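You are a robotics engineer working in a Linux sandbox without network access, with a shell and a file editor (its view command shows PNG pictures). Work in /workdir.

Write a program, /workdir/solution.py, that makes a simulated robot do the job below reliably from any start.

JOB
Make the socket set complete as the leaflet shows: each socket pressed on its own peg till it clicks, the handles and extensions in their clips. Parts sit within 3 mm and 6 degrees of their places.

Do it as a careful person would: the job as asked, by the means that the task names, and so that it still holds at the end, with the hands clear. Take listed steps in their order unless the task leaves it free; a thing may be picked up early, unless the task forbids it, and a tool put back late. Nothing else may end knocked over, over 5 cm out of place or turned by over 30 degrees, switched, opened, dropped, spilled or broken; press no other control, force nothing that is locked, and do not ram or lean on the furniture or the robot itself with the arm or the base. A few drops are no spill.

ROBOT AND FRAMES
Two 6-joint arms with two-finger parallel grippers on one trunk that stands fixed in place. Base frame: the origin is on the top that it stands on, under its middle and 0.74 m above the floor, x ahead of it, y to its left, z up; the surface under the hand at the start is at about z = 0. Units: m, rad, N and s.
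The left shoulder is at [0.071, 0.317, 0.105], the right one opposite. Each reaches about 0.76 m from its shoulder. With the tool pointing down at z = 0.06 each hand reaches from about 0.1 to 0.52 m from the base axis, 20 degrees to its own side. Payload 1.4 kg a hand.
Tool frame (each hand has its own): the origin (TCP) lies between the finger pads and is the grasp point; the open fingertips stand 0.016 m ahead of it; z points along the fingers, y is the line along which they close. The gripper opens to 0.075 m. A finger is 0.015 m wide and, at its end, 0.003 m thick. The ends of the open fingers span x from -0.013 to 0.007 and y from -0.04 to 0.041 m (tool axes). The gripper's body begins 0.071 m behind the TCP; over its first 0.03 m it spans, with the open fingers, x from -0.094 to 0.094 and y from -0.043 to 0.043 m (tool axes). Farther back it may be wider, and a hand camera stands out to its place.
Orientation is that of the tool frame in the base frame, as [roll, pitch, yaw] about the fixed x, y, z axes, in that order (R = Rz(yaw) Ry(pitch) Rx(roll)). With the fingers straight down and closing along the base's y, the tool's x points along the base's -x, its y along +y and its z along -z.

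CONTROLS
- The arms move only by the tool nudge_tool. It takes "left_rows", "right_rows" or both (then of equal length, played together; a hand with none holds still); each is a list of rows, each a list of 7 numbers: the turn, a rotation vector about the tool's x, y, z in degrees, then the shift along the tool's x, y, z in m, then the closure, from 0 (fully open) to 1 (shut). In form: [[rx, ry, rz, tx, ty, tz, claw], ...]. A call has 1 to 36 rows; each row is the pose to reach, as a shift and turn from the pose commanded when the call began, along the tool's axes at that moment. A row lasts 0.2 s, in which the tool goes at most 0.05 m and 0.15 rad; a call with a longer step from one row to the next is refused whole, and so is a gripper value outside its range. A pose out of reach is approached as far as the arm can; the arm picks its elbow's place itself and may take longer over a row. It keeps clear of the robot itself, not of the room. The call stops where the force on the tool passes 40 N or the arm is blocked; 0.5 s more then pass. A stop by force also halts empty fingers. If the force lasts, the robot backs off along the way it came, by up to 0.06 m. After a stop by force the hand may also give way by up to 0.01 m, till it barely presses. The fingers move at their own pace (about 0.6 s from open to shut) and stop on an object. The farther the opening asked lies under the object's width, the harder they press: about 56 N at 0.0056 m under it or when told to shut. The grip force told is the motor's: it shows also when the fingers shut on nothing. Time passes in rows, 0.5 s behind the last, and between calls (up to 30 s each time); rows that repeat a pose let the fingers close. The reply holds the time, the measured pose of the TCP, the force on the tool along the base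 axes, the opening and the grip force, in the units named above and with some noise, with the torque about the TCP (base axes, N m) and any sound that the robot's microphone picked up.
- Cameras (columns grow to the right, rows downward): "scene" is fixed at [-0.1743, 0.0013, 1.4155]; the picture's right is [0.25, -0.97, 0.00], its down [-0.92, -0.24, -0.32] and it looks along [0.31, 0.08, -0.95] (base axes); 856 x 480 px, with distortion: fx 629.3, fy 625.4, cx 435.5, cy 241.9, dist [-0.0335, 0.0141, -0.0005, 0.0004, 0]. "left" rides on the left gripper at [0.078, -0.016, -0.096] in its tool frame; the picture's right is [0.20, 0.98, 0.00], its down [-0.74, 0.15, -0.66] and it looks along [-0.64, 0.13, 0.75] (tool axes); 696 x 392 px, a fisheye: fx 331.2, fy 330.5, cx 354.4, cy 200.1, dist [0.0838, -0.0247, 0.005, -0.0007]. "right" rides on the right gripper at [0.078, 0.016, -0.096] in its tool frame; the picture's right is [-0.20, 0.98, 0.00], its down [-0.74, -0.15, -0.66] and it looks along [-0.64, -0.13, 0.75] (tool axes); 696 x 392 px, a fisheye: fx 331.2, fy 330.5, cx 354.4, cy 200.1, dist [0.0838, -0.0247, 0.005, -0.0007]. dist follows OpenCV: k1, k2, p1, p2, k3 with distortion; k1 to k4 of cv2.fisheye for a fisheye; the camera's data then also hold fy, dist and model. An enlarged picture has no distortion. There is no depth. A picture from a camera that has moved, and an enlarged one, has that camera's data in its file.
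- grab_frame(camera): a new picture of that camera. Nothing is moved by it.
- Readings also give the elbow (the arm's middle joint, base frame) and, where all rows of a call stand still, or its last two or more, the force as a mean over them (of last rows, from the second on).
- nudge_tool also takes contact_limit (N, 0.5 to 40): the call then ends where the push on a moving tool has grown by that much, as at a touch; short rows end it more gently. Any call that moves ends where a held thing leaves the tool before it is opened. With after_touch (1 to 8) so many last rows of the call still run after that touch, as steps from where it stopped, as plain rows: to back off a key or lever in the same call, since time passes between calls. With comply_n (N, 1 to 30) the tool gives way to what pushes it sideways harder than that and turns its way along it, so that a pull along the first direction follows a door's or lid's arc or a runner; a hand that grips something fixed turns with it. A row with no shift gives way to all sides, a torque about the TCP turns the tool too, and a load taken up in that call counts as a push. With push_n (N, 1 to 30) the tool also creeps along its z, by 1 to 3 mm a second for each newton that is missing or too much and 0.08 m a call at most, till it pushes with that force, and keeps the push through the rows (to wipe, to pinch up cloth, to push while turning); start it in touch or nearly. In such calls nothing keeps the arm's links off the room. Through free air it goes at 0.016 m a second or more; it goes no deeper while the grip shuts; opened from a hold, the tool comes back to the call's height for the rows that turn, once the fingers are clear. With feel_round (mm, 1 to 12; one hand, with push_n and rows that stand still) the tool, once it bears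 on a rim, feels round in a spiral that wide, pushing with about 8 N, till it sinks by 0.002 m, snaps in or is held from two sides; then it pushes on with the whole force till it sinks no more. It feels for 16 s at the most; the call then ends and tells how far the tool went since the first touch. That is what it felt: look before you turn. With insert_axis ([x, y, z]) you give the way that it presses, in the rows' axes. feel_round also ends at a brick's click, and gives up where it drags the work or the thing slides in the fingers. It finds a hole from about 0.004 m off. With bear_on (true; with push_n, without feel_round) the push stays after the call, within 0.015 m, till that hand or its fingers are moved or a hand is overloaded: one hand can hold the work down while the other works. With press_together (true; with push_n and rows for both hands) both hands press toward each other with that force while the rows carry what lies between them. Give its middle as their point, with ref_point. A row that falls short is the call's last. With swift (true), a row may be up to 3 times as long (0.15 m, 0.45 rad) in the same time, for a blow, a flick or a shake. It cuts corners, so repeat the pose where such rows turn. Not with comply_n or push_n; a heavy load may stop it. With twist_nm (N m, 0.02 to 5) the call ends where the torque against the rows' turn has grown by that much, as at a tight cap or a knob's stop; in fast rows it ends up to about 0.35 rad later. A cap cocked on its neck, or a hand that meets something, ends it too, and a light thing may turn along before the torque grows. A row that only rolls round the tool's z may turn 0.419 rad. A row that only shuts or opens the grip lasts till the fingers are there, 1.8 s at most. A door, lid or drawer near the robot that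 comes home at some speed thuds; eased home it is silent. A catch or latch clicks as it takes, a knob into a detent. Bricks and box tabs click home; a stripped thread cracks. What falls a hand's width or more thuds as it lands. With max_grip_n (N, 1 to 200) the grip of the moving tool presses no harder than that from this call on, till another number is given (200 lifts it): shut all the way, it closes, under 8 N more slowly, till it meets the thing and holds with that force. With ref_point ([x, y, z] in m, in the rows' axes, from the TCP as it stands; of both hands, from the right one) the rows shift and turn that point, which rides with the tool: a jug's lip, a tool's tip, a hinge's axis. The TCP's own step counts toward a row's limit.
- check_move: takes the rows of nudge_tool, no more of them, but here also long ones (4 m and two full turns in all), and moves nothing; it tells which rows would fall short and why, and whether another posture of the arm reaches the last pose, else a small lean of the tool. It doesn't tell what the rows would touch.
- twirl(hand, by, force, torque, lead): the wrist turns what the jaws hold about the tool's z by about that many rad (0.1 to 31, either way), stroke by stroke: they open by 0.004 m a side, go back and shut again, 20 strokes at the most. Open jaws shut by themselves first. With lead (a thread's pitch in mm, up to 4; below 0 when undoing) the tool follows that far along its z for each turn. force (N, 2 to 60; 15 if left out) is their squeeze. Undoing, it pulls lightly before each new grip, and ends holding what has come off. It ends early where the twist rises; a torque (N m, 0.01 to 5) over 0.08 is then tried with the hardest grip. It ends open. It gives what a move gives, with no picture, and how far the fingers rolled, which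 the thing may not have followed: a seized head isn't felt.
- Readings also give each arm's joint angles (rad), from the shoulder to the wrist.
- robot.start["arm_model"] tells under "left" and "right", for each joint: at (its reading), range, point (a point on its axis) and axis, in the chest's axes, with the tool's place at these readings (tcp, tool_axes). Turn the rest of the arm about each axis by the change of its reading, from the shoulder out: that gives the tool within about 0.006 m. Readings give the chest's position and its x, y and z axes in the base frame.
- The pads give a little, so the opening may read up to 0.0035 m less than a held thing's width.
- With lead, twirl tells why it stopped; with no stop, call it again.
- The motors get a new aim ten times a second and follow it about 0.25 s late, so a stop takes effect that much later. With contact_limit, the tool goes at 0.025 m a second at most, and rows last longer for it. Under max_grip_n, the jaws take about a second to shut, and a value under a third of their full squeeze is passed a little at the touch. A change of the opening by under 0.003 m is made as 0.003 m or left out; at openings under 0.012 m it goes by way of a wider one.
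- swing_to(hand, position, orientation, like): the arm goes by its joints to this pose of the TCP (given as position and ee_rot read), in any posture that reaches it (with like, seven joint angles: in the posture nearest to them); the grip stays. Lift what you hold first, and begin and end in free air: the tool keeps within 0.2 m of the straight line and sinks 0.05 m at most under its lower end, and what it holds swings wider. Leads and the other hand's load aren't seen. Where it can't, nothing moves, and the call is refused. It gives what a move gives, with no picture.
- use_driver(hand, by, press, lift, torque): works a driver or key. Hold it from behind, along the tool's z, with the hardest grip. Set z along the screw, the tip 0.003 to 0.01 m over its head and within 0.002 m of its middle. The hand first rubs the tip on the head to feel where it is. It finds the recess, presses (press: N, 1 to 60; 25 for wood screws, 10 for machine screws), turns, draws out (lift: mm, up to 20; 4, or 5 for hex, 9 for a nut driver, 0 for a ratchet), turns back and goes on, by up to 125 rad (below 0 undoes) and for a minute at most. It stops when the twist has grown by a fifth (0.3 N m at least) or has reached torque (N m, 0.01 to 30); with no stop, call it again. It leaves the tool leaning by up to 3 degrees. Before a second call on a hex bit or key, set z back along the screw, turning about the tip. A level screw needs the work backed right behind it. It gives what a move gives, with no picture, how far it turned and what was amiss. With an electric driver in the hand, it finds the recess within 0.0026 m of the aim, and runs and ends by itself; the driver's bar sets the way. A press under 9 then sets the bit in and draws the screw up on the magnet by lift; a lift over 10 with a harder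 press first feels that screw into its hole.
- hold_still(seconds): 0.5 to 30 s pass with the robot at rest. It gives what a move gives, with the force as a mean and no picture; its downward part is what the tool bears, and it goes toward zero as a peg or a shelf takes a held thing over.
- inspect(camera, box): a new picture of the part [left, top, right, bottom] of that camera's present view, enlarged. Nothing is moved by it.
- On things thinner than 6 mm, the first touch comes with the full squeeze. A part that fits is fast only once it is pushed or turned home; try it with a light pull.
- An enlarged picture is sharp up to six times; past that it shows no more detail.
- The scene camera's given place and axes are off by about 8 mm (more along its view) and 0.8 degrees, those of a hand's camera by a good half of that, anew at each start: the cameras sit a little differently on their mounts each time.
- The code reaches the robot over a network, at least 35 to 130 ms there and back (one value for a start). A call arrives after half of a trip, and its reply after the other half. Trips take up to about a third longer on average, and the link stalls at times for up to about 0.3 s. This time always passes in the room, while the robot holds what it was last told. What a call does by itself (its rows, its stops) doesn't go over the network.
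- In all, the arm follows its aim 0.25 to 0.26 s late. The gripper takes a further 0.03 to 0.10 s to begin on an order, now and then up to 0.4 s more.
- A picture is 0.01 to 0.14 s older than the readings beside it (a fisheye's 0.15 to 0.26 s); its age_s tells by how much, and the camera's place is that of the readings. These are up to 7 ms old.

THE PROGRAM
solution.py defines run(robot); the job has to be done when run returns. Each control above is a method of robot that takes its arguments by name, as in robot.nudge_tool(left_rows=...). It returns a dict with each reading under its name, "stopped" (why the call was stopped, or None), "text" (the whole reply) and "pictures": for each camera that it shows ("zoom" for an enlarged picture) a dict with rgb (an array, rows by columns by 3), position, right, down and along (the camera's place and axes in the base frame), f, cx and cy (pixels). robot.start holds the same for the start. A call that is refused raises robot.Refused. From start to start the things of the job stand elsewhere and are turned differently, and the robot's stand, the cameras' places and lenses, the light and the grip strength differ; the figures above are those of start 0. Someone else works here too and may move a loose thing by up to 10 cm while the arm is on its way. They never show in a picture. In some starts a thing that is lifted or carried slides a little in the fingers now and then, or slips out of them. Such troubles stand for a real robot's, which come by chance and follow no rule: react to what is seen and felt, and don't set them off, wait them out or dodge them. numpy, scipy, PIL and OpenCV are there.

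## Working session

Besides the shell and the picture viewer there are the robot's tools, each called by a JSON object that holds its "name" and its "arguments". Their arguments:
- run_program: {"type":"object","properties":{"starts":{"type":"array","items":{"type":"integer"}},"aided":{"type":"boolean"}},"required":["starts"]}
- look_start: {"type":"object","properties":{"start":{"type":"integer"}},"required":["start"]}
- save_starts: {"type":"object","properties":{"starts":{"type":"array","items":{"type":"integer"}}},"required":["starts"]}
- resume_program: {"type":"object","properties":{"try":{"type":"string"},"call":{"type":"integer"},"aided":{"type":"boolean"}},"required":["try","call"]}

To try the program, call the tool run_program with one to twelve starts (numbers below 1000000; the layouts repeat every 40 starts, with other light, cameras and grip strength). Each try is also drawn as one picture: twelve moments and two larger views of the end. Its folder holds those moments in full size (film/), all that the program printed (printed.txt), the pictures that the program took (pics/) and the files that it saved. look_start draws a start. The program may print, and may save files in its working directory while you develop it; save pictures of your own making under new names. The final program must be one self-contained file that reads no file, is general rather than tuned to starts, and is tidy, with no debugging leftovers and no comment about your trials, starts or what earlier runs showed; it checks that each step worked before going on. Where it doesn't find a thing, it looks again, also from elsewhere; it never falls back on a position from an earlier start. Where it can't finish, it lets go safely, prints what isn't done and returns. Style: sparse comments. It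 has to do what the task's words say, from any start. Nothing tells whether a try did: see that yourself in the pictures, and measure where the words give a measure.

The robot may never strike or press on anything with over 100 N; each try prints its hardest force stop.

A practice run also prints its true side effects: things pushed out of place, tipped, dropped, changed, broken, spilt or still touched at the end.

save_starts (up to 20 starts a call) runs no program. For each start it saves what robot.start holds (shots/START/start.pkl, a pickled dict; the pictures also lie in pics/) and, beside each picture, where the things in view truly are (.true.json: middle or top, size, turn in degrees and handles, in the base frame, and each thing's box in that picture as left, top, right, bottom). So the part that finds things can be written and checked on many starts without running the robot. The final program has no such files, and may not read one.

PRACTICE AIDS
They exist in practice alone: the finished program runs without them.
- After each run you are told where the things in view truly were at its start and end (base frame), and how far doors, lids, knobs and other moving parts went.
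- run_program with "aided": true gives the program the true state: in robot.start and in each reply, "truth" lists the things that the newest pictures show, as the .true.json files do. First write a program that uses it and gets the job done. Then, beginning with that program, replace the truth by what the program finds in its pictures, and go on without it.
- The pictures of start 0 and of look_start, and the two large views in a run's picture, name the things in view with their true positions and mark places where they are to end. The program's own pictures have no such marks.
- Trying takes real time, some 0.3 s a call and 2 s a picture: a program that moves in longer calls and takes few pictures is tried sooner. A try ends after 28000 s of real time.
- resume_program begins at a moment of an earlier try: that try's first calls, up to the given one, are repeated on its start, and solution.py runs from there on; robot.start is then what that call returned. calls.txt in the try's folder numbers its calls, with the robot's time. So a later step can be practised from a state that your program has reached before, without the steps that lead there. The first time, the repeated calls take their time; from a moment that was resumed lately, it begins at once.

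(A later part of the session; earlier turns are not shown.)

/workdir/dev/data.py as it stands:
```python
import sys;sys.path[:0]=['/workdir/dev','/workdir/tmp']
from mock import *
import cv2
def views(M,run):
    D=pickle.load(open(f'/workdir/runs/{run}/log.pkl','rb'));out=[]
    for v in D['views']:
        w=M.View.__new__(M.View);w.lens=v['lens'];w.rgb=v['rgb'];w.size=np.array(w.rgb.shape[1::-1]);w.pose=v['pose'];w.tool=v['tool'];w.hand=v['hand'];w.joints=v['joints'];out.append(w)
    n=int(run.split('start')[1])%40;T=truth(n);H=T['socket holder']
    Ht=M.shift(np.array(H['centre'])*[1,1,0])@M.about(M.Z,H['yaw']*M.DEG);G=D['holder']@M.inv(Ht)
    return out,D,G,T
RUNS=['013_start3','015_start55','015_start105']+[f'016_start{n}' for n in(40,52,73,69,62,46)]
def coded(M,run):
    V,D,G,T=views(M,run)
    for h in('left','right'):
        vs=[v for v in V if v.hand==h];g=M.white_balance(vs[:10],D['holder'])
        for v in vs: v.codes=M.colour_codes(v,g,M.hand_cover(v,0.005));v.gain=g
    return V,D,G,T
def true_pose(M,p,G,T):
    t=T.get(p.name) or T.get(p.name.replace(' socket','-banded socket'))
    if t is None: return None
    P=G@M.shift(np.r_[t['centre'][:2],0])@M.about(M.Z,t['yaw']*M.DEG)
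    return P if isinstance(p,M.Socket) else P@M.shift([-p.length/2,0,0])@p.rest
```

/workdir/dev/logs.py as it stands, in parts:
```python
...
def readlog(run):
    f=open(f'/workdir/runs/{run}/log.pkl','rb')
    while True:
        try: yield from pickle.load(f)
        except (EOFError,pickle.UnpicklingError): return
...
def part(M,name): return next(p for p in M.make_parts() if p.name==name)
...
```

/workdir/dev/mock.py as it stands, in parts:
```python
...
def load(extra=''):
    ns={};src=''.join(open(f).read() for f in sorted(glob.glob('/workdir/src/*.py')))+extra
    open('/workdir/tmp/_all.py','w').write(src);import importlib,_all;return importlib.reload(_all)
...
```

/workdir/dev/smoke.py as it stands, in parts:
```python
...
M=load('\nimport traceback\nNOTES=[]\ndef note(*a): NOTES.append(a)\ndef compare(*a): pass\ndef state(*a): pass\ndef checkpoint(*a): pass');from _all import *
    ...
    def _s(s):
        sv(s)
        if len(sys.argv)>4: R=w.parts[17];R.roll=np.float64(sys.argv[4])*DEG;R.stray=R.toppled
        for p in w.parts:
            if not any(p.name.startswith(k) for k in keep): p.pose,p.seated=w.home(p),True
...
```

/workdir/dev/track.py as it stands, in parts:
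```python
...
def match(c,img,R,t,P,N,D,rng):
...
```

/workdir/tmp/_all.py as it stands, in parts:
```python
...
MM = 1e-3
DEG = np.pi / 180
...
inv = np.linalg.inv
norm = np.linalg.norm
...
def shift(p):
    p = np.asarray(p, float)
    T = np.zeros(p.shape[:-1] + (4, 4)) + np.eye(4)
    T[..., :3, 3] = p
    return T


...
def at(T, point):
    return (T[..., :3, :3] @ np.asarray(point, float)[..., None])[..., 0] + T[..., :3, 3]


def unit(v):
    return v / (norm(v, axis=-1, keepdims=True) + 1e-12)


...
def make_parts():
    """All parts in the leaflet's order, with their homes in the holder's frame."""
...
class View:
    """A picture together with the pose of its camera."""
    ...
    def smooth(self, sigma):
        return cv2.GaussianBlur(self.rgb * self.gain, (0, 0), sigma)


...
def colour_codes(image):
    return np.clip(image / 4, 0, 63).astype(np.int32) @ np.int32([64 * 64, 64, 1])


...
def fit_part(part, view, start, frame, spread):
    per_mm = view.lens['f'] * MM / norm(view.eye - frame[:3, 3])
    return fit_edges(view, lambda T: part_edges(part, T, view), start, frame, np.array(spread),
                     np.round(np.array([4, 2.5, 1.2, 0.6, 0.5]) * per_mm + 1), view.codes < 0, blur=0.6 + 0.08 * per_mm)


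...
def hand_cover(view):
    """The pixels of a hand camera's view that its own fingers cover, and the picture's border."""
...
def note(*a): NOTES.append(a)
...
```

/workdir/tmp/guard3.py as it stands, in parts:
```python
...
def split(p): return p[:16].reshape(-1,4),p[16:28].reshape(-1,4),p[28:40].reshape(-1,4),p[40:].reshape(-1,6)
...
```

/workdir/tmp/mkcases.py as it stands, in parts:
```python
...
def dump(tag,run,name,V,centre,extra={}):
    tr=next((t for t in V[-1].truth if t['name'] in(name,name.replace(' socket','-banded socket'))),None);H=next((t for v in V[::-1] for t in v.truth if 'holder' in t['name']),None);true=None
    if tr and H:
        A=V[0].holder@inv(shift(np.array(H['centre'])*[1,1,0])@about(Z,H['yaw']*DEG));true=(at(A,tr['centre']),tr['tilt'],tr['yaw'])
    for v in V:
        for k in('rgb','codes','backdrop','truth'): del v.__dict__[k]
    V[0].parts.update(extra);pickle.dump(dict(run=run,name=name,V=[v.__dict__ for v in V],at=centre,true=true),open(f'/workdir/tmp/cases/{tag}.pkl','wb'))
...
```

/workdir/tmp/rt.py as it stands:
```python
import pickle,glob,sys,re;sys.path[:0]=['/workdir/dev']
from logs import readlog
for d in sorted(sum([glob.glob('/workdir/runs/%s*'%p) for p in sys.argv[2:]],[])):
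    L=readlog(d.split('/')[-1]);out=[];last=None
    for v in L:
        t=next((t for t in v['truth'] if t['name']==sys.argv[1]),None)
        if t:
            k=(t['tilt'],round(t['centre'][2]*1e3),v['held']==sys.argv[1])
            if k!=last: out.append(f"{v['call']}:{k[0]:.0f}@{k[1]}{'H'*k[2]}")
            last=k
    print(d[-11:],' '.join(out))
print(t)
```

{"name": "run_program", "arguments": {"starts": [66,68,109,70,71,72], "aided": true}}

```text
start 66: the program ran to its end; ended at 1605 s after 807 calls; force stops 0; side effects: none; picture: runs/053_start66/film.png
truly, at the start (base frame, m): socket holder middle [0.284, -0.208, 0.018], turned -91.0 degrees; ratchet handle middle [0.367, 0.264, 0.017], turned -3.0 degrees; short extension middle [0.469, -0.544, 0.01], turned -115.0 degrees; long extension middle [0.212, -0.684, 0.009], turned -22.0 degrees; spinner handle middle [0.47, 0.107, 0.013], turned -87.0 degrees; red-banded socket middle [0.087, -0.048, 0.021], turned -120.0 degrees; orange-banded socket middle [0.096, -0.493, 0.021], turned -18.0 degrees; yellow-banded socket middle [0.195, 0.033, 0.021], turned 76.0 degrees; green-banded socket middle [0.292, -0.511, 0.021], turned 77.0 degrees; teal-banded socket middle [0.407, 0.089, 0.019], turned -155.0 degrees; blue-banded socket middle [0.207, -0.467, 0.019], turned -84.0 degrees; purple-banded socket middle [0.106, 0.054, 0.019], turned 9.0 degrees; pink-banded socket middle [0.383, -0.49, 0.019], turned 143.0 degrees; brown-banded socket middle [0.309, 0.11, 0.019], turned -29.0 degrees; white-banded socket middle [0.2, -0.516, 0.019], turned -32.0 degrees; black-banded socket middle [0.166, 0.11, 0.019], turned 147.0 degrees
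truly, at the end (base frame, m): socket holder middle [0.284, -0.208, 0.018], turned -91.0 degrees; ratchet handle middle [0.246, -0.151, 0.036], turned -91.0 degrees; short extension middle [0.243, -0.332, 0.031], turned -91.0 degrees; long extension middle [0.201, -0.117, 0.031], turned -91.0 degrees; spinner handle middle [0.199, -0.293, 0.031], turned -91.0 degrees; red-banded socket middle [0.364, -0.059, 0.033], turned -168.0 degrees; orange-banded socket middle [0.363, -0.113, 0.033], turned 123.0 degrees; yellow-banded socket middle [0.362, -0.163, 0.033], turned 68.0 degrees; green-banded socket middle [0.362, -0.21, 0.033], turned 178.0 degrees; teal-banded socket middle [0.361, -0.253, 0.031], turned -129.0 degrees; blue-banded socket middle [0.36, -0.293, 0.031], turned -82.0 degrees; purple-banded socket middle [0.36, -0.33, 0.031], turned -149.0 degrees; pink-banded socket middle [0.359, -0.364, 0.031], turned 94.0 degrees; brown-banded socket middle [0.3, -0.056, 0.031], turned -47.0 degrees; white-banded socket middle [0.299, -0.1, 0.031], turned 58.0 degrees; black-banded socket middle [0.299, -0.143, 0.031], turned 113.0 degrees
The set is complete.
real 1235 calls 807

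start 68: the program ran to its end; ended at 1404 s after 732 calls; force stops 0; side effects: none; picture: runs/053_start68/film.png
truly, at the start (base frame, m): socket holder middle [0.287, -0.112, 0.018], turned -96.0 degrees; ratchet handle middle [0.246, 0.366, 0.017], turned 25.0 degrees; short extension middle [0.393, -0.462, 0.01], turned -70.0 degrees; long extension middle [0.37, -0.594, 0.009], turned 21.0 degrees; spinner handle middle [0.418, 0.194, 0.013], turned -88.0 degrees; red-banded socket middle [0.211, 0.127, 0.021], turned -92.0 degrees; orange-banded socket middle [0.13, -0.504, 0.021], turned 9.0 degrees; yellow-banded socket middle [0.286, 0.199, 0.021], turned 78.0 degrees; green-banded socket middle [0.281, -0.418, 0.021], turned 70.0 degrees; teal-banded socket middle [0.352, 0.255, 0.019], turned -148.0 degrees; blue-banded socket middle [0.154, -0.348, 0.019], turned -89.0 degrees; purple-banded socket middle [0.195, 0.246, 0.019], turned 27.0 degrees; pink-banded socket middle [0.357, -0.366, 0.019], turned 135.0 degrees; brown-banded socket middle [0.104, 0.174, 0.019], turned -53.0 degrees; white-banded socket middle [0.155, -0.441, 0.019], turned -28.0 degrees; black-banded socket middle [0.292, 0.263, 0.019], turned 116.0 degrees
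truly, at the end (base frame, m): socket holder middle [0.287, -0.112, 0.018], turned -96.0 degrees; ratchet handle middle [0.255, -0.052, 0.036], turned -96.0 degrees; short extension middle [0.237, -0.23, 0.031], turned -96.0 degrees; long extension middle [0.213, -0.015, 0.031], turned -96.0 degrees; spinner handle middle [0.195, -0.191, 0.031], turned -96.0 degrees; red-banded socket middle [0.38, 0.03, 0.033], turned -98.0 degrees; orange-banded socket middle [0.374, -0.025, 0.034], turned 139.0 degrees; yellow-banded socket middle [0.37, -0.074, 0.033], turned 49.0 degrees; green-banded socket middle [0.365, -0.121, 0.033], turned 143.0 degrees; teal-banded socket middle [0.36, -0.164, 0.031], turned 126.0 degrees; blue-banded socket middle [0.356, -0.204, 0.031], turned -96.0 degrees; purple-banded socket middle [0.352, -0.24, 0.031], turned -72.0 degrees; pink-banded socket middle [0.349, -0.274, 0.031], turned -131.0 degrees; brown-banded socket middle [0.317, 0.037, 0.031], turned -51.0 degrees; white-banded socket middle [0.312, -0.006, 0.031], turned 86.0 degrees; black-banded socket middle [0.308, -0.049, 0.031], turned 79.0 degrees
The set is complete.
real 1071 calls 732

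start 109: the program ran to its end; ended at 1439 s after 731 calls; force stops 0; side effects: none; picture: runs/053_start109/film.png
truly, at the start (base frame, m): socket holder middle [0.27, 0.176, 0.018], turned -84.0 degrees; ratchet handle middle [0.262, 0.627, 0.017], turned -1.0 degrees; short extension middle [0.423, -0.182, 0.01], turned -112.0 degrees; long extension middle [0.262, -0.294, 0.009], turned -15.0 degrees; spinner handle middle [0.484, 0.504, 0.013], turned -118.0 degrees; red-banded socket middle [0.198, 0.419, 0.021], turned -97.0 degrees; orange-banded socket middle [0.09, -0.149, 0.021], turned 24.0 degrees; yellow-banded socket middle [0.283, 0.49, 0.021], turned 70.0 degrees; green-banded socket middle [0.296, -0.126, 0.021], turned 77.0 degrees; teal-banded socket middle [0.346, 0.549, 0.019], turned -128.0 degrees; blue-banded socket middle [0.174, -0.064, 0.019], turned -107.0 degrees; purple-banded socket middle [0.172, 0.556, 0.019], turned 23.0 degrees; pink-banded socket middle [0.376, -0.065, 0.019], turned 131.0 degrees; brown-banded socket middle [0.123, 0.42, 0.019], turned -47.0 degrees; white-banded socket middle [0.099, -0.008, 0.019], turned -20.0 degrees; black-banded socket middle [0.261, 0.543, 0.019], turned 96.0 degrees
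truly, at the end (base frame, m): socket holder middle [0.27, 0.176, 0.018], turned -84.0 degrees; ratchet handle middle [0.225, 0.229, 0.036], turned -84.0 degrees; short extension middle [0.244, 0.051, 0.031], turned -84.0 degrees; long extension middle [0.177, 0.257, 0.031], turned -84.0 degrees; spinner handle middle [0.195, 0.081, 0.031], turned -83.0 degrees; red-banded socket middle [0.332, 0.334, 0.033], turned -115.0 degrees; orange-banded socket middle [0.337, 0.281, 0.033], turned 176.0 degrees; yellow-banded socket middle [0.342, 0.231, 0.033], turned 16.0 degrees; green-banded socket middle [0.347, 0.184, 0.033], turned 109.0 degrees; teal-banded socket middle [0.352, 0.141, 0.031], turned 143.0 degrees; blue-banded socket middle [0.356, 0.101, 0.031], turned -86.0 degrees; purple-banded socket middle [0.359, 0.065, 0.031], turned -95.0 degrees; pink-banded socket middle [0.363, 0.031, 0.031], turned -17.0 degrees; brown-banded socket middle [0.268, 0.329, 0.031], turned -55.0 degrees; white-banded socket middle [0.272, 0.286, 0.031], turned 103.0 degrees; black-banded socket middle [0.277, 0.243, 0.031], turned 25.0 degrees
The set is complete.
real 1127 calls 731

start 70: the program ran to its end; ended at 1099 s after 575 calls; force stops 0; side effects: none; picture: runs/053_start70/film.png
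truly, at the start (base frame, m): socket holder middle [0.341, 0.19, 0.018], turned -93.0 degrees; ratchet handle middle [0.381, 0.657, 0.017], turned -8.0 degrees; short extension middle [0.404, -0.172, 0.01], turned -61.0 degrees; long extension middle [0.2, -0.266, 0.009], turned -7.0 degrees; spinner handle middle [0.416, 0.501, 0.013], turned -83.0 degrees; red-banded socket middle [0.218, 0.423, 0.021], turned -90.0 degrees; orange-banded socket middle [0.158, -0.128, 0.021], turned 6.0 degrees; yellow-banded socket middle [0.282, 0.489, 0.021], turned 73.0 degrees; green-banded socket middle [0.406, -0.038, 0.021], turned 85.0 degrees; teal-banded socket middle [0.351, 0.559, 0.019], turned -134.0 degrees; blue-banded socket middle [0.081, 0.046, 0.019], turned -53.0 degrees; purple-banded socket middle [0.216, 0.57, 0.019], turned -5.0 degrees; pink-banded socket middle [0.357, -0.067, 0.019], turned 145.0 degrees; brown-banded socket middle [0.207, 0.488, 0.019], turned -37.0 degrees; white-banded socket middle [0.339, -0.117, 0.019], turned -49.0 degrees; black-banded socket middle [0.157, 0.435, 0.019], turned 78.0 degrees
truly, at the end (base frame, m): socket holder middle [0.341, 0.19, 0.018], turned -93.0 degrees; ratchet handle middle [0.305, 0.248, 0.036], turned -93.0 degrees; short extension middle [0.296, 0.07, 0.031], turned -93.0 degrees; long extension middle [0.262, 0.284, 0.031], turned -93.0 degrees; spinner handle middle [0.253, 0.107, 0.031], turned -93.0 degrees; red-banded socket middle [0.426, 0.337, 0.033], turned -89.0 degrees; orange-banded socket middle [0.424, 0.283, 0.033], turned 26.0 degrees; yellow-banded socket middle [0.421, 0.232, 0.033], turned -17.0 degrees; green-banded socket middle [0.419, 0.186, 0.033], turned 56.0 degrees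; teal-banded socket middle [0.416, 0.142, 0.031], turned 116.0 degrees; blue-banded socket middle [0.415, 0.102, 0.031], turned -14.0 degrees; purple-banded socket middle [0.412, 0.066, 0.031], turned -126.0 degrees; pink-banded socket middle [0.411, 0.032, 0.031], turned 166.0 degrees; brown-banded socket middle [0.363, 0.341, 0.031], turned -79.0 degrees; white-banded socket middle [0.36, 0.298, 0.031], turned 12.0 degrees; black-banded socket middle [0.358, 0.254, 0.031], turned -2.0 degrees
The set is complete.
real 877 calls 575

start 71: the program ran to its end; ended at 1070 s after 594 calls; force stops 0; side effects: none; picture: runs/053_start71/film.png
truly, at the start (base frame, m): socket holder middle [0.309, -0.232, 0.018], turned -90.0 degrees; ratchet handle middle [0.236, 0.264, 0.017], turned -2.0 degrees; short extension middle [0.423, -0.56, 0.01], turned -83.0 degrees; long extension middle [0.396, -0.681, 0.009], turned 26.0 degrees; spinner handle middle [0.419, 0.102, 0.013], turned -88.0 degrees; red-banded socket middle [0.128, -0.056, 0.021], turned -80.0 degrees; orange-banded socket middle [0.157, -0.553, 0.021], turned -22.0 degrees; yellow-banded socket middle [0.292, 0.09, 0.021], turned 59.0 degrees; green-banded socket middle [0.295, -0.516, 0.021], turned 59.0 degrees; teal-banded socket middle [0.364, 0.172, 0.019], turned -135.0 degrees; blue-banded socket middle [0.106, -0.439, 0.019], turned -84.0 degrees; purple-banded socket middle [0.308, 0.203, 0.019], turned 11.0 degrees; pink-banded socket middle [0.363, -0.46, 0.019], turned 154.0 degrees; brown-banded socket middle [0.259, 0.146, 0.019], turned -15.0 degrees; white-banded socket middle [0.158, -0.413, 0.019], turned -45.0 degrees; black-banded socket middle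 [0.187, 0.143, 0.019], turned 132.0 degrees
truly, at the end (base frame, m): socket holder middle [0.309, -0.232, 0.018], turned -90.0 degrees; ratchet handle middle [0.271, -0.176, 0.036], turned -90.0 degrees; short extension middle [0.271, -0.354, 0.031], turned -90.0 degrees; long extension middle [0.226, -0.142, 0.031], turned -90.0 degrees; spinner handle middle [0.225, -0.318, 0.031], turned -90.0 degrees; red-banded socket middle [0.388, -0.082, 0.033], turned -124.0 degrees; orange-banded socket middle [0.388, -0.135, 0.033], turned 104.0 degrees; yellow-banded socket middle [0.388, -0.186, 0.033], turned 54.0 degrees; green-banded socket middle [0.387, -0.233, 0.033], turned 154.0 degrees; teal-banded socket middle [0.387, -0.276, 0.031], turned -118.0 degrees; blue-banded socket middle [0.387, -0.316, 0.031], turned -119.0 degrees; purple-banded socket middle [0.387, -0.353, 0.031], turned 163.0 degrees; pink-banded socket middle [0.386, -0.387, 0.031], turned 98.0 degrees; brown-banded socket middle [0.324, -0.08, 0.031], turned -37.0 degrees; white-banded socket middle [0.324, -0.123, 0.031], turned 71.0 degrees; black-banded socket middle [0.323, -0.167, 0.031], turned 88.0 degrees
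The set is complete.
real 846 calls 594

start 72: the program ran to its end; ended at 1061 s after 584 calls; force stops 0; side effects: none; picture: runs/053_start72/film.png
truly, at the start (base frame, m): socket holder middle [0.335, 0.181, 0.018], turned -94.0 degrees; ratchet handle middle [0.404, 0.661, 0.017], turned -24.0 degrees; short extension middle [0.371, -0.175, 0.01], turned -82.0 degrees; long extension middle [0.242, -0.264, 0.009], turned -4.0 degrees; spinner handle middle [0.427, 0.495, 0.013], turned -94.0 degrees; red-banded socket middle [0.178, 0.426, 0.021], turned -115.0 degrees; orange-banded socket middle [0.094, -0.096, 0.021], turned 23.0 degrees; yellow-banded socket middle [0.29, 0.493, 0.021], turned 69.0 degrees; green-banded socket middle [0.296, -0.126, 0.021], turned 74.0 degrees; teal-banded socket middle [0.366, 0.55, 0.019], turned -121.0 degrees; blue-banded socket middle [0.285, -0.066, 0.019], turned -91.0 degrees; purple-banded socket middle [0.195, 0.593, 0.019], turned -7.0 degrees; pink-banded socket middle [0.346, -0.065, 0.019], turned 167.0 degrees; brown-banded socket middle [0.25, 0.549, 0.019], turned -81.0 degrees; white-banded socket middle [0.201, -0.121, 0.019], turned -49.0 degrees; black-banded socket middle [0.148, 0.519, 0.019], turned 107.0 degrees
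truly, at the end (base frame, m): socket holder middle [0.335, 0.181, 0.018], turned -94.0 degrees; ratchet handle middle [0.3, 0.24, 0.036], turned -94.0 degrees; short extension middle [0.288, 0.061, 0.031], turned -94.0 degrees; long extension middle [0.256, 0.276, 0.031], turned -94.0 degrees; spinner handle middle [0.246, 0.099, 0.031], turned -94.0 degrees; red-banded socket middle [0.422, 0.326, 0.033], turned 173.0 degrees; orange-banded socket middle [0.419, 0.272, 0.033], turned 57.0 degrees; yellow-banded socket middle [0.415, 0.222, 0.033], turned -33.0 degrees; green-banded socket middle [0.413, 0.175, 0.033], turned 61.0 degrees; teal-banded socket middle [0.41, 0.132, 0.031], turned 127.0 degrees; blue-banded socket middle [0.407, 0.092, 0.031], turned -92.0 degrees; purple-banded socket middle [0.404, 0.055, 0.031], turned -139.0 degrees; pink-banded socket middle [0.402, 0.021, 0.031], turned 146.0 degrees; brown-banded socket middle [0.359, 0.331, 0.031], turned -123.0 degrees; white-banded socket middle [0.356, 0.288, 0.031], turned 18.0 degrees; black-banded socket middle [0.353, 0.245, 0.031], turned 28.0 degrees
The set is complete.
real 866 calls 584
```

```bash
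cd /workdir && ./ev.sh 053; python tmp/rt.py "ratchet handle" 053 | cut -c1-200 | head -6; cat >> dev/smoke.py <<'E'
import os
if os.environ.get('V'): print('; '.join(' '.join(str(np.round(x,1)) if not isinstance(x,str) else x[:25] for x in a) for a in M.NOTES if a[0] in('LEG','TROUBLE','NO WAY','  check')))
E
V=1 timeout 560 python dev/smoke.py 26 0.2 ratchet,spinner,long | cut -c1-3000
```

```text
== 053_start109
245 stopped in row 8 (left hand): the held thing left the tool; the comman; 245 T slip left hand; 268 LEG pink socket left 5.55 rest; 300 id pink 7.73; 387 retry2 grey; 437 retry2 deep yellow; 445 retry3 deep yellow; 495 retry2 deep blue; 618 check 0.74 2.25; 693 id long extension 9.02
== 053_start66
278 retry2 brown; 340 retry2 grey; 349 retry3 grey; 354 T grey socket has shifted in fingers; 377 LEG grey socket right 5.97 rest; 384 stopped in row 5 (right hand): the held thing left the tool; the comma; 384 T slip right hand; 402 id grey 8.5; 409 stopped in row 12 (right hand): the held thing left the tool; the comm; 409 T slip right hand; 430 id grey 2.78; 430 LEG grey socket right 13.39 rest; 459 id grey 2.58; 459 LEG grey socket right 13.8 rest; 488 id grey 1.98; 488 LEG grey socket right 13.75 rest; 519 LEG grey socket right 10.28 rest; 550 LEG grey socket right 9.26 rest; 580 id grey 8.42; 669 retry2 deep blue
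== 053_start68
166 retry2 orange; 178 stopped in row 5 (left hand): the held thing left the tool; the comman; 178 T slip left hand; 197 id yellow 8.51; 242 stopped in row 5 (left hand): the held thing left the tool; the comman; 242 T slip left hand; 259 id teal 8.3; 299 LEG purple socket left 13.22 rest; 359 T brown socket has shifted in fingers; 380 id brown 8.42; 384 T brown socket gone; 404 id brown 8.55; 464 retry2 black; 509 stopped in row 8 (right hand): the held thing left the tool; the comma; 509 T slip right hand; 530 LEG deep yellow socket right 13.86 rest; 559 id deep yellow 7.59; 636 check 0.44 -0.25
== 053_start70
285 retry2 brown; 291 T brown socket has shifted in fingers; 318 id brown 8.61; 574 check 0.4 0.5
== 053_start71
180 retry2 yellow; 239 LEG purple socket left 13.45 rest; 310 retry2 brown; 318 retry3 brown; 450 retry2 deep blue
== 053_start72
313 retry2 black; 322 retry3 black; 331 retry4 black; 341 retry5 black; 352 retry6 black
53_start109 6:1@17 531:1@53H 545:1@36 726:4@36
053_start66 6:1@17 707:1@55H 721:1@36 802:2@36
053_start68 6:1@17 647:4@52H 660:5@36 693:6@36 714:8@36 727:3@36
053_start70 6:1@17 487:1@56H 499:1@36 519:3@36 557:4@36 570:2@36
053_start71 6:1@17 503:3@55H 514:7@36 551:8@36 589:3@36
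053_start72 6:1@17 485:3@58H 497:3@36 566:4@36 579:3@36
Not done: spinner handle.
left ['spinner handle'] calls 1823 336 s Counter({'TROUBLE the right arm stopped: force': 5, 'TROUBLE something slipped out of the left hand': 3, 'TROUBLE the left arm stopped: force': 2, 'TROUBLE the long extension is no longer where ': 2, 'TROUBLE something slipped out of the right han': 1}) []
LEG ratchet handle left 6.3 home; TROUBLE the left arm stopped: for; LEG ratchet handle left 0.5 rest; TROUBLE the left arm stopped: for; LEG ratchet handle left 4.5 home;   check 0.8 0.0; LEG spinner handle left 8.7 rest; LEG spinner handle right 9.8 home; TROUBLE something slipped out of ; LEG spinner handle left 8.7 rest; TROUBLE something slipped out of ; LEG spinner handle right 12.1 rest; LEG spinner handle left 11.9 rest; LEG spinner handle left 11.6 rest; TROUBLE something slipped out of ; LEG spinner handle right 9.2 rest; LEG spinner handle left 8.4 rest; TROUBLE something slipped out of ; LEG spinner handle left 8.7 rest; LEG spinner handle right 8.3 home;   check 0.8 0.0; LEG long extension right 6.5 rest; TROUBLE the right arm stopped: fo; LEG long extension right 11.2 rest; LEG long extension right 11.5 rest; LEG long extension right 6.3 rest; LEG long extension right 6.3 home; TROUBLE the long extension is no ; LEG long extension right 11.5 rest; LEG long extension right 11.1 rest; LEG long extension right 10.5 rest; LEG long extension right 5.5 rest; TROUBLE the right arm stopped: fo; LEG long extension right 5.8 rest; LEG long extension right 6.0 home; TROUBLE the right arm stopped: fo; LEG long extension right 4.2 rest; TROUBLE the right arm stopped: fo;   check 0.8 0.0;   check 0.8 0.0;   check 0.8 0.0;   check 0.8 0.0;   check 0.8 0.0;   check 0.8 5.7;   check 0.8 0.0;   check 0.8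 0.0; LEG long extension right 11.7 rest; LEG long extension right 11.7 rest; LEG long extension right 5.8 rest; LEG long extension right 5.8 home; TROUBLE the long extension is no ; LEG long extension right 6.2 rest; TROUBLE the right arm stopped: fo; LEG long extension right 5.8 rest; LEG long extension right 6.0 home;   check 0.8 0.0;   check 0.8 0.0;   check 0.8 0.0;   check 0.8 5.7;   check 0.8 0.0;   check 0.8 5.7;   check 0.8 0.0
```

```bash
cd /workdir && cat sh.sh; ./sh.sh 053_start72 298 356 | cut -c1-2600; echo; ./sh.sh 053_start70 272 292 | cut -c1-1200; echo; ./sh.sh 053_start68 350 360| cut -c1-800; echo; ./sh.sh 053_start66 325 355 | cut -c1-1500
```

```text
#!/bin/bash
awk -v a=$2 -v b=$3 '$1>=a && $1<=b' /workdir/runs/$1/notes.txt | grep -v " in \[\|holder 0\|CHECK" | cut -c1-${4:-130} | sed 's/\.0\b//g; s/, /,/g; s/  */ /g'
300 hold 4 57 0.56 [0.1,-0.2,-0.1] [-2.4,1.6,5.5]
302 VS est [-0.6,0.4,21.3] true [0.3,-6.5,26] tilt 0 yaw 27
304 down [-1.5,0.8,6.6] [1,0.1,11.3] 57.29
305 push 14 [-2.8,0.4,4.8] [-1.8,-0.8,18.9]
306 push 18 [-6.5,1.1,0.9] [-0.2,-0.7,22.6]
309 hold 1 64 0.63 [0.1,-0.2,-0] [-0.4,0.4,0.4]
311 VS est [-0.1,-0.6,19.8] true [1.2,-5.4,23] tilt 0 yaw 27
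313 down [-1.8,-1,8.1] [1,0.3,10.9] 57.29
314 push 14 [-2.7,-0.5,6.6] [-0.1,-2.1,20.1]
317 hold 1 70 0.69 [-0.4,-0.2,0.1] [-0.2,0.6,0]
319 VS est [1.4,0.5,21.9] true [2.5,-9.3,29] tilt 1 yaw 27
322 down [-1.2,-1.2,4.8] [0.1,1.2,9.7] 57.29
323 push 14 [-1.8,0.7,2.9] [0.7,-0.8,19.3]
324 push 18 [-6.2,0.1,-1.2] [-1,-0.7,20.7]
327 hold 1 66 0.64 [-0.2,-0.1,0.1] [-0,0,-0.1]
329 VS est [-0.6,-0.1,21.7] true [0.3,-6.5,26] tilt 0 yaw 27
331 down [-1.6,-0.8,7.4] [-1,-1.7,9.9] 57.29
332 push 14 [-2.1,-0.8,5.8] [-0.3,-0.7,19.2]
333 push 18 [-6.2,-1,2] [0.1,-0.1,22.5]
336 hold 1 63 0.65 [0.2,-1.3,-0] [1.5,-1.6,-3.9]
338 VS est [-0.7,3.5,24.1] true [-0.9,-3.6,29] tilt 0 yaw 28
341 down [-1,-0.7,7.2] [1.7,-1.1,9.2] 57.29
342 push 14 [-1.9,-1.2,5.3] [0.7,0.7,18.4]
343 push 18 [-6.5,-1.5,1.8] [0,0.1,22.7]
346 hold 1 66 0.69 [0.1,-1.4,-0] [0.2,-0.1,-1]
348 VS est [-0.1,-1.9,19.8] true [-0,-1.5,17] tilt 2 yaw 28
352 down [-0.2,0.4,7.5] [-0.6,-0.1,8.3] 57.3
353 TEXT nudge_tool heard: snap
353 push 14 [-1.7,-0.7,0.9] [-0.2,-0.1,14]
356 LEG grey socket right 11.37 home

272 hold 4 62 0.59 [-0.4,0,0.1] [-3,1.9,6.1]
274 VS est [-0.2,0.4,21] true [1,-4.9,26] tilt 0 yaw -78
276 down [-2.1,1.5,6.6] [1.7,0.2,9.8] 57.29
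277 push 14 [-2.3,2.1,5.7] [2.5,0.3,19]
278 push 18 [-5.5,2,4] [-1,-0.2,21.7]
281 hold 4 44 0.45 [0.4,-0.6,-0.1] [-3.1,-0.5,-1.5]
283 VS est [-0.5,-0.9,20.3] true [-0.1,-3.9,22] tilt 10 yaw -77
285 down [-0.2,0.4,5.7] [0.1,0.6,5.6] 57.29
286 push 14 [-0.7,0.5,2.7] [0.5,-0.3,15.8]
287 push 18 [-1,1.4,1.8] [0.9,0.1,20.6]
288 push 22 [-3,0.3,-0.6] [0.6,0.7,24.2]
291 hold 4 30 0.33 [-0.1,0,0] [-0.1,0.4,-3.7]
291 TROUBLE the brown socket has shifted in the fingers

353 spot brown socket 0.69 0 [0.6,0.6,0]
353 VS est [-113.3,-226.5,-12] true [-113.6,-225.9,-12] tilt 0 yaw -53
356 width left -1.66 [0.1,0.4,0.7] [-0,-180,-0]
359 hold 4 34 0.35 [-0.2,-0.1,-0] [-0,0,-1.5]
359 TROUBLE the brown socket has shifted in the fingers

325 width right -1.14 [-1,0,0.2] [-0,-160,-0]
328 hold 1 59 0.62 [-0.1,-0.1,0.1] [-2.4,-0.8,3]
330 VS est [1.8,0.4,23]
332 down [-2.2,-0.3,8.9] [-0.4,-0.6,13.7] 57.29
333 push 14 [-2.2,-0.4,8.1] [0.9,-1.3,18.8]
336 hold 1 70 0.74 [-0.3,-0.3,0.1] [-1.2,-0.4,1.6]
338 VS est [1.9,-1.2,20.2]
340 down [-0.5,-0.5,9.5] [-2.3,-0.2,11.4] 57.3
341 push 14 [-1,0.8,8.5] [0.1,0.4,19.7]
344 hold 4 55 0.57 [-0.1,0.1,0] [-0.6,0.1,0.7]
346 VS est [0.8,0.9,21.2]
349 down [-0.9,-0,5.9] [-0.1,-0.7,10.1] 57.3
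350 push 14 [-1.5,1.1,5.1] [0.3,0,18.7]
351 push 18 [-14,-7.1,-4.4] [-1,-2,16.2]
354 hold 4 32 0.3 [0.1,-0.2,-0] [0.6,-1.4,5.8]
354 TROUBLE the grey socket has shifted in the fingers
```

```bash
cd /workdir && sed -n '/^def part_edges/,$p' src/d_parts.py; cat > tmp/hd1.py <<'E'
import sys;sys.path[:0]=['/workdir/dev']
from logs import *
import glob,re
M=load('\ndef note(*a): pass');from _all import *
out=[]
for d in sorted(sum([glob.glob('/workdir/runs/%s*'%p) for p in('042','045','049','052','053')],[])):
    run=d.split('/')[-1];VS={}
    for l in open(d+'/notes.txt'):
        m=re.match(r'(\d+) +VS est (\[.*?\]) true (\[.*?\]) tilt (\d+)',l)
        if m: VS[int(m[1])]=(np.array(eval(m[2])),np.array(eval(m[3])),int(m[4]))
    prev=None;n=0
    for v in readlog(run):
        if not v['held']: n=0
        if prev and v['held']==prev['held'] and not v['zoom'] and v['call'] in VS:
            e,t,tilt=VS[v['call']];p=part(M,v['held']);n+=1
            c=at(v['hold'],Z*p.length/2)+v['tool'][:3,:3].T@v['holder'][:3,:3]@(t-e)*MM
            out.append(dict(prev,run=run,n=n,true=c,post=v['hold'],tilt=tilt,truth=None,parts=None))
        prev=v if v['zoom'] and v['held'] else None
pickle.dump(out,open('/workdir/tmp/holds.pkl','wb'));print(len(out))
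E
python tmp/hd1.py
```

```text
def part_edges(part, pose, view):
    """The part's outlines and colour borders as the view shows them, each with the colour just inside it."""
    eye = at(inv(pose), view.eye)
    facing, across = np.arctan2(eye[1], eye[0]) / DEG, np.hypot(eye[0], eye[1])
    pieces = []

    def add(points, along, outward, colour):
        pieces.append((points, *np.broadcast_arrays(along, outward, points)[:2], np.full(len(points), colour, object)))

    for k, (z0, z1, r, colour) in enumerate(part.sections):
        limb = np.arccos(min(r / across, 1)) / DEG
        plain = colour in ('steel', None) or (colour == 'black' and part.key[3] != 'black')
        arc = facing + np.linspace(-0.85, 0.85, 25) * limb
        if not plain or z1 - z0 > 9 * MM:
            sides = on_side([facing - limb, facing + limb], r, np.linspace(z0 + 2 * MM, z1 - 2 * MM, int((z1 - z0) / 0.002)))
            add(sides, Z, sides * [1, 1, 0], None if plain else colour)
        for z, way in ((z0, -1), (z1, 1)):
            if not plain or (k, way) == (0, -1):
                ring = on_side(arc, r - 0.7 * MM * (z == 0), [z])
                add(ring, np.cross(Z, ring), way * Z, None if plain else colour)
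    if eye[2] > part.length and isinstance(part, Socket):
        ring = on_side(facing + np.linspace(105, 255, 30), part.top_radius - 0.9 * MM, [part.length])
        add(ring, np.cross(Z, ring), ring * [1, 1, 0], None if part.deep else 'steel')
    points, *rest = [np.concatenate(column) for column in zip(*pieces)]
    rays = points[:, None] + unit(eye - points)[:, None] * np.geomspace(2 * MM, 0.06, 14)[:, None]
    hidden = np.any([(rays[..., 2] > z0) & (rays[..., 2] < z1) & (norm(rays[..., :2], axis=2) < r - 0.5 * MM)
                     for z0, z1, r, _ in part.sections], (0, 2))
    *geometry, colours = [column[~hidden] for column in (points, *rest)]

    def judge(profile):
        strength = norm(profile[:, 2:] - profile[:, :-2], axis=2)
        codes = np.pad(colour_codes(profile), ((0, 0), (4, 4)), 'edge')
        likely = np.full(strength.shape, 0.6)
        for colour in set(colours) - {None}:
            like = likeness(colour)[codes[colours == colour]]
            likely[colours == colour] = like[:, :-10] * (1 - 0.8 * like[:, 10:])
        return strength, strength * likely / 2

    return *geometry, judge


def fit_part(part, view, start, frame, spread):
    per_mm = view.lens['f'] * MM / norm(view.eye - frame[:3, 3])
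    return fit_edges(view, lambda T: part_edges(part, T, view), start, frame, np.array(spread),
                     np.round(np.array([4, 2.5, 1.2, 0.6, 0.5]) * per_mm + 1), view.codes < 0, blur=0.6 + 0.08 * per_mm)

Traceback (most recent call last):
  File "/workdir/tmp/hd1.py", line 12, in <module>
    for v in readlog(run):
             ~~~~~~~^^^^^
  File "/workdir/dev/logs.py", line 4, in readlog
    f=open(f'/workdir/runs/{run}/log.pkl','rb')
FileNotFoundError: [Errno 2] No such file or directory: '/workdir/runs/042_start43/log.pkl'
```

```bash
cd /workdir && sed -i "s|    run=d.split('/')\[-1\];VS={}|    run=d.split('/')[-1];VS={}\n    if not glob.glob(d+'/log.pkl'): continue|" tmp/hd1.py && python tmp/hd1.py && cat > tmp/hd2.py <<'E'
import sys;sys.path[:0]=['/workdir/dev']
from logs import *
M=load('\ndef note(*a): pass');from _all import *
D=pickle.load(open('/workdir/tmp/holds.pkl','rb'))
rows=[]
for d in D:
    if d['n']>1: continue
    p=part(M,d['held']);c=Z*p.length/2;ax=d['hold'][:3,2]
    lat=np.cross(Y,ax)
    B=np.array([lat,Y,ax]);e0=B@(d['true']-at(d['hold'],c))/MM;e1=B@(d['true']-at(d['post'],c))/MM
    rows.append((p.top_radius/MM,*e0,*e1))
    if norm(e0[:2])>3.2 or norm(e1[:2])>3: print(d['run'][-7:],d['call'],d['held'][:6],e0.round(1),e1.round(1),'lean',round(np.arctan2(ax[0],-ax[2])/DEG))
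R=np.array(rows)
for lo,hi in((0,11),(11,16),(16,30)):
    r=R[(R[:,0]>lo)&(R[:,0]<=hi)];print(lo,len(r),'prior mean',r[:,1:4].mean(0).round(2),'sd',r[:,1:4].std(0).round(2),'post',r[:,4:].mean(0).round(2),r[:,4:].std(0).round(2))
E
python tmp/hd2.py; df -h /workdir | tail -1
```

```text
338
start50 151 orange [-3.2  0.8  0.8] [-1.1 -0.3 -3.1] lean 12
start58 141 orange [-5.6  1.   3.3] [-1.  -0.1 -0.3] lean -40
start76 382 pink s [ 1.2 -1.1  1.1] [ 2.7 -1.8 -0.4] lean -20
start76 531 black  [-3.6  0.8  1.7] [ 0.8  0.5 -0.2] lean -30
start41 256 yellow [-3.6 -0.6  1.6] [ 0.5 -0.4 -1.1] lean -20
start41 1262 white  [-3.7 -0.2  0.2] [-1.6 -0.9 -0.9] lean -10
start47 222 teal s [-3.9  0.2 -0.2] [ 0.6 -0.2 -1.8] lean -20
start47 580 white  [3.5 0.5 2.1] [ 2.2  0.2 -0.4] lean -20
start49 307 pink s [-3.3 -1.1  1. ] [ 0.8 -0.9 -0.6] lean -20
start53 149 red so [4.  0.1 1.5] [ 1.4  0.1 -3.4] lean 12
start53 406 green  [-5.   0.7  1.6] [-0.6 -0.6 -0.6] lean -20
start57 191 teal s [-3.9  1.7  0.5] [-0.8  0.7 -0.4] lean -9
start57 373 brown  [-2.4  2.4  0.9] [ 0.7  1.1 -1. ] lean -20
start57 563 black  [-3.5 -0.5  1.5] [-2.7 -1.   0.3] lean -30
start51 234 purple [-3.6 -1.3  2.1] [-1.5 -2.  -0.3] lean -30
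start56 211 teal s [-4.8 -1.1  3.7] [-3.5 -0.7  2.6] lean -30
start59 180 green  [-3.7  0.5  2.3] [-1.5  0.3 -0.1] lean -20
start59 216 blue s [ 3.7 -0.8 -0.1] [ 1.9 -0.9 -1. ] lean -30
start60 203 teal s [-6.2 -0.9  4.6] [-0.8 -0.8  0.6] lean -19
start80 190 green  [-4.3 -0.1  1.7] [ 0.6 -0.2 -1.2] lean -10
tart102 159 orange [3.6 1.  2.5] [ 1.3  0.2 -0.5] lean -20
tart102 277 purple [-5.3  0.9  4.4] [-0.3  0.   0.2] lean -40
start48 209 teal s [-5.9 -0.5  2.7] [-4.9  0.2 -0. ] lean -29
start48 248 purple [-3.1  2.1  2.2] [ 1.1  1.3 -0.4] lean -10
start48 327 black  [-3.4  0.5  2.9] [ 0.5 -0.2 -0.8] lean -20
start63 237 green  [-3.5  0.8  0.1] [-1.   0.5 -0.3] lean -10
start64 161 yellow [-3.1  1.6  0.6] [-0.6  1.  -1.8] lean -10
start64 180 green  [-3.2  0.6  1.9] [ 0.1  0.4 -0.7] lean -20
start64 229 purple [0.1 2.9 1.9] [ 1.9  2.5 -1.2] lean -11
start64 297 brown  [-2.9  1.5  1.5] [-0.5  1.  -0.5] lean -10
start65 218 teal s [-6.1  0.1  2.4] [-2.8 -0.5  0.7] lean -30
start82 201 teal s [-3.6  0.9  3.6] [-0.   0.4 -1.2] lean -10
tart109 211 blue s [-3.4 -0.2  0.9] [-0.8 -0.4 -0.9] lean -10
start66 191 teal s [-4.   0.2  3.4] [-1.9  0.1  1.6] lean -20
start66 260 brown  [-3.4 -1.   0.9] [-5.4 -1.6  3.9] lean -20
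start68 448 black  [-1.5 -0.3  1.2] [-3.9 -1.2  4.2] lean -10
start70 272 brown  [-2.3  0.3  0.8] [-5.3 -1.3  5. ] lean -10
start71 192 green  [-3.4 -1.5  0.5] [ 0.3 -1.2 -1.3] lean -20
start71 210 teal s [-6.  -1.5  4.5] [-2.1 -0.9  1.3] lean -30
start72 300 black  [-3.6 -0.5  1.3] [-6.7 -1.9  4.7] lean -20
0 113 prior mean [-0.97  0.24  0.96] sd [1.41 0.83 1.03] post [ 0.25 -0.1  -0.72] [1.65 0.82 1.47]
11 84 prior mean [-1.5   0.17  1.25] sd [1.8  0.92 1.2 ] post [ 0.49 -0.14 -0.91] [1.24 0.88 1.03]
16 112 prior mean [-1.1   0.27  0.99] sd [1.5 0.8 1.1] post [ 0.55 -0.14 -0.94] [1.01 0.65 0.99]
/dev/vda        252G   17G   65G  21% /
```

```bash
cd /workdir && cat > tmp/hd3.py <<'E'
import sys;sys.path[:0]=['/workdir/dev']
from logs import *
M=load('\ndef note(*a): pass');from _all import *
D=pickle.load(open('/workdir/tmp/holds.pkl','rb'));out=[]
for d in D:
    v=View.__new__(View);v.__dict__.update(d);v.rgb=cv2.imdecode(d['png'],1);v.size=np.array(v.rgb.shape[1::-1])
    v.codes=v.backdrop=np.where(hand_cover(v),-1,colour_codes(v.smooth(0.6)));p=part(M,d['held']);r={}
    for key,spread in dict(a=[3,1.5,2],b=[1.5,1,2],c=[2,1,1.2]).items():
        r[key]=[]
        for slide in (0,-6*MM,6*MM,-12*MM):
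            f=fit_part(p,v,v.tool@d['hold']@shift(Z*slide),v.tool@shift(Z*.008),np.r_[np.multiply(spread,MM),.01,.012,.01])
            r[key].append((inv(v.tool)@f.pose,f.share,f.inliers))
    out.append(dict(d,png=None,fits=r,eye=at(inv(v.tool),v.eye)))
pickle.dump(out,open('/workdir/tmp/holds2.pkl','wb'))
E
time python tmp/hd3.py; cat > tmp/hd4.py <<'E'
import sys;sys.path[:0]=['/workdir/dev']
from logs import *
M=load('\ndef note(*a): pass');from _all import *
D=pickle.load(open('/workdir/tmp/holds2.pkl','rb'));P={p.name:p for p in make_parts()}
def ev(tag,rule):
    E=[]
    for d in D:
        p=P[d['held']];h=rule(d,p);ax=h[:3,2];B=np.array([np.cross(Y,ax),Y,ax]);E.append([p.top_radius<=.011,d['n']==1,*(B@(d['true']-at(h,Z*p.length/2))/MM)])
    E=np.array(E);s=tag
    for sel in((E[:,0]==1)&(E[:,1]==1),(E[:,0]==0)&(E[:,1]==1),E[:,1]==0):
        e=E[sel,2:];s+=f' | m{e[:,0].mean():.2f} sd{e[:,0].std():.2f} >3:{(abs(e[:,0]-np.median(e[:,0]))>2.7).sum()}/{len(e)} ax{e[:,2].mean():.1f}/{e[:,2].std():.2f}'
    print(s)
def pick(fits,bonus):
    got=[]
    for f in fits:
        got.append(f)
        if f[1]>.6: break
    return got[int(np.argmax([f[1]+bonus*(k==0) for k,f in enumerate(got)]))][0]
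def blend(d,p,h,w):
    c=Z*p.length/2;s=unit(at(h,c)-d['eye']);lat=unit(np.cross(Y,h[:3,2]))
    return shift(s*w*((at(d['hold'],c)-at(h,c))@lat-1.1*MM*(d['n']==1))/(s@lat))@h
ev('prior',lambda d,p:d['hold'])
for key in 'abc':
    for bonus in(0,.1,.2): ev(f'{key} {bonus}',lambda d,p:pick(d['fits'][key],bonus))
for w in(.3,.5): ev(f'blend {w}',lambda d,p:blend(d,p,pick(d['fits']['a'],.15),w))
for d in D:
    f=d['fits']['a'];sh=[x[1] for x in f]
    if sh[0]<=.6 and max(sh)>sh[0]+.03:
        p=P[d['held']];print(d['run'][-7:],d['call'],d['held'][:6],d['n'],np.round(sh,2),[round(norm(d['true']-at(x[0],Z*p.length/2))/MM,1) for x in f])
E
python tmp/hd4.py | sed 's/np.float64//g'
```

```text
prior | m-0.97 sd1.41 >3:5/113 ax1.0/1.03 | m-1.27 sd1.65 >3:16/196 ax1.1/1.15 | m-2.08 sd3.36 >3:17/29 ax2.4/2.41
a 0 | m-0.73 sd1.65 >3:8/113 ax0.4/1.42 | m-0.46 sd1.12 >3:5/196 ax0.2/0.81 | m-1.89 sd3.23 >3:14/29 ax2.0/2.18
a 0.1 | m-0.69 sd1.46 >3:6/113 ax0.4/1.20 | m-0.45 sd1.11 >3:5/196 ax0.2/0.78 | m-1.89 sd3.23 >3:14/29 ax2.0/2.18
a 0.2 | m-0.66 sd1.30 >3:5/113 ax0.4/1.06 | m-0.45 sd1.11 >3:5/196 ax0.2/0.78 | m-1.89 sd3.23 >3:14/29 ax2.0/2.18
b 0 | m-0.63 sd1.41 >3:3/113 ax0.3/1.17 | m-0.54 sd1.18 >3:6/196 ax0.3/0.92 | m-1.89 sd3.22 >3:15/29 ax2.0/2.16
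b 0.1 | m-0.64 sd1.36 >3:3/113 ax0.3/1.11 | m-0.50 sd1.09 >3:5/196 ax0.3/0.81 | m-1.93 sd3.24 >3:15/29 ax2.0/2.16
b 0.2 | m-0.60 sd1.25 >3:2/113 ax0.3/1.02 | m-0.50 sd1.09 >3:5/196 ax0.3/0.81 | m-1.93 sd3.24 >3:15/29 ax2.0/2.16
c 0 | m-0.85 sd1.55 >3:6/113 ax0.5/1.38 | m-0.69 sd1.33 >3:8/196 ax0.3/0.90 | m-2.03 sd3.52 >3:14/29 ax2.1/2.41
c 0.1 | m-0.79 sd1.43 >3:3/113 ax0.4/1.18 | m-0.67 sd1.24 >3:8/196 ax0.3/0.79 | m-1.93 sd3.30 >3:14/29 ax2.1/2.23
c 0.2 | m-0.72 sd1.17 >3:1/113 ax0.4/0.97 | m-0.69 sd1.25 >3:8/196 ax0.3/0.78 | m-2.03 sd3.34 >3:15/29 ax2.1/2.21
blend 0.3 | m-0.42 sd1.19 >3:2/113 ax0.1/0.94 | m-0.37 sd1.12 >3:5/196 ax0.1/0.87 | m-1.94 sd3.22 >3:15/29 ax2.1/2.11
blend 0.5 | m-0.26 sd1.18 >3:3/113 ax-0.1/0.94 | m-0.31 sd1.21 >3:10/196 ax0.0/1.06 | m-1.98 sd3.24 >3:14/29 ax2.1/2.10
start50 383 pink s 1 [0.59 0.53 0.65 0.12] [(1.6), (6.0), (1.2), (16.1)]
start67 179 green  1 [0.6  0.65 0.69 0.11] [(1.3), (1.8), (0.8), (13.9)]
start41 443 pink s 1 [0.59 0.56 0.63 0.17] [(3.4), (7.7), (1.2), (15.6)]
start53 149 red so 1 [0.2  0.21 0.75 0.15] [(5.1), (6.5), (1.0), (14.5)]
start59 122 red so 1 [0.59 0.63 0.61 0.09] [(1.4), (3.1), (1.2), (12.3)]
tart102 277 purple 1 [0.4  0.27 0.83 0.17] [(6.9), (7.4), (1.4), (20.9)]
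tart109 325 brown  1 [0.46 0.51 0.58 0.14] [(0.7), (5.9), (3.2), (12.9)]
start66 260 brown  1 [0.46 0.49 0.36 0.18] [(6.0), (8.2), (7.5), (13.4)]
start68 291 blue s 1 [0.54 0.52 0.58 0.49] [(0.7), (4.2), (2.3), (11.3)]
start68 448 black  1 [0.57 0.64 0.29 0.23] [(2.0), (7.4), (3.7), (14.9)]
start70 127 red so 1 [0.59 0.63 0.57 0.1 ] [(2.0), (2.3), (3.2), (10.5)]
start70 281 brown  2 [0.16 0.24 0.45 0.1 ] [(8.4), (15.1), (8.1), (19.4)]
start72 300 black  1 [0.43 0.56 0.44 0.14] [(3.5), (9.7), (2.0), (11.8)]
real	1m58.818s
user	1m56.422s
sys	0m2.486s
```

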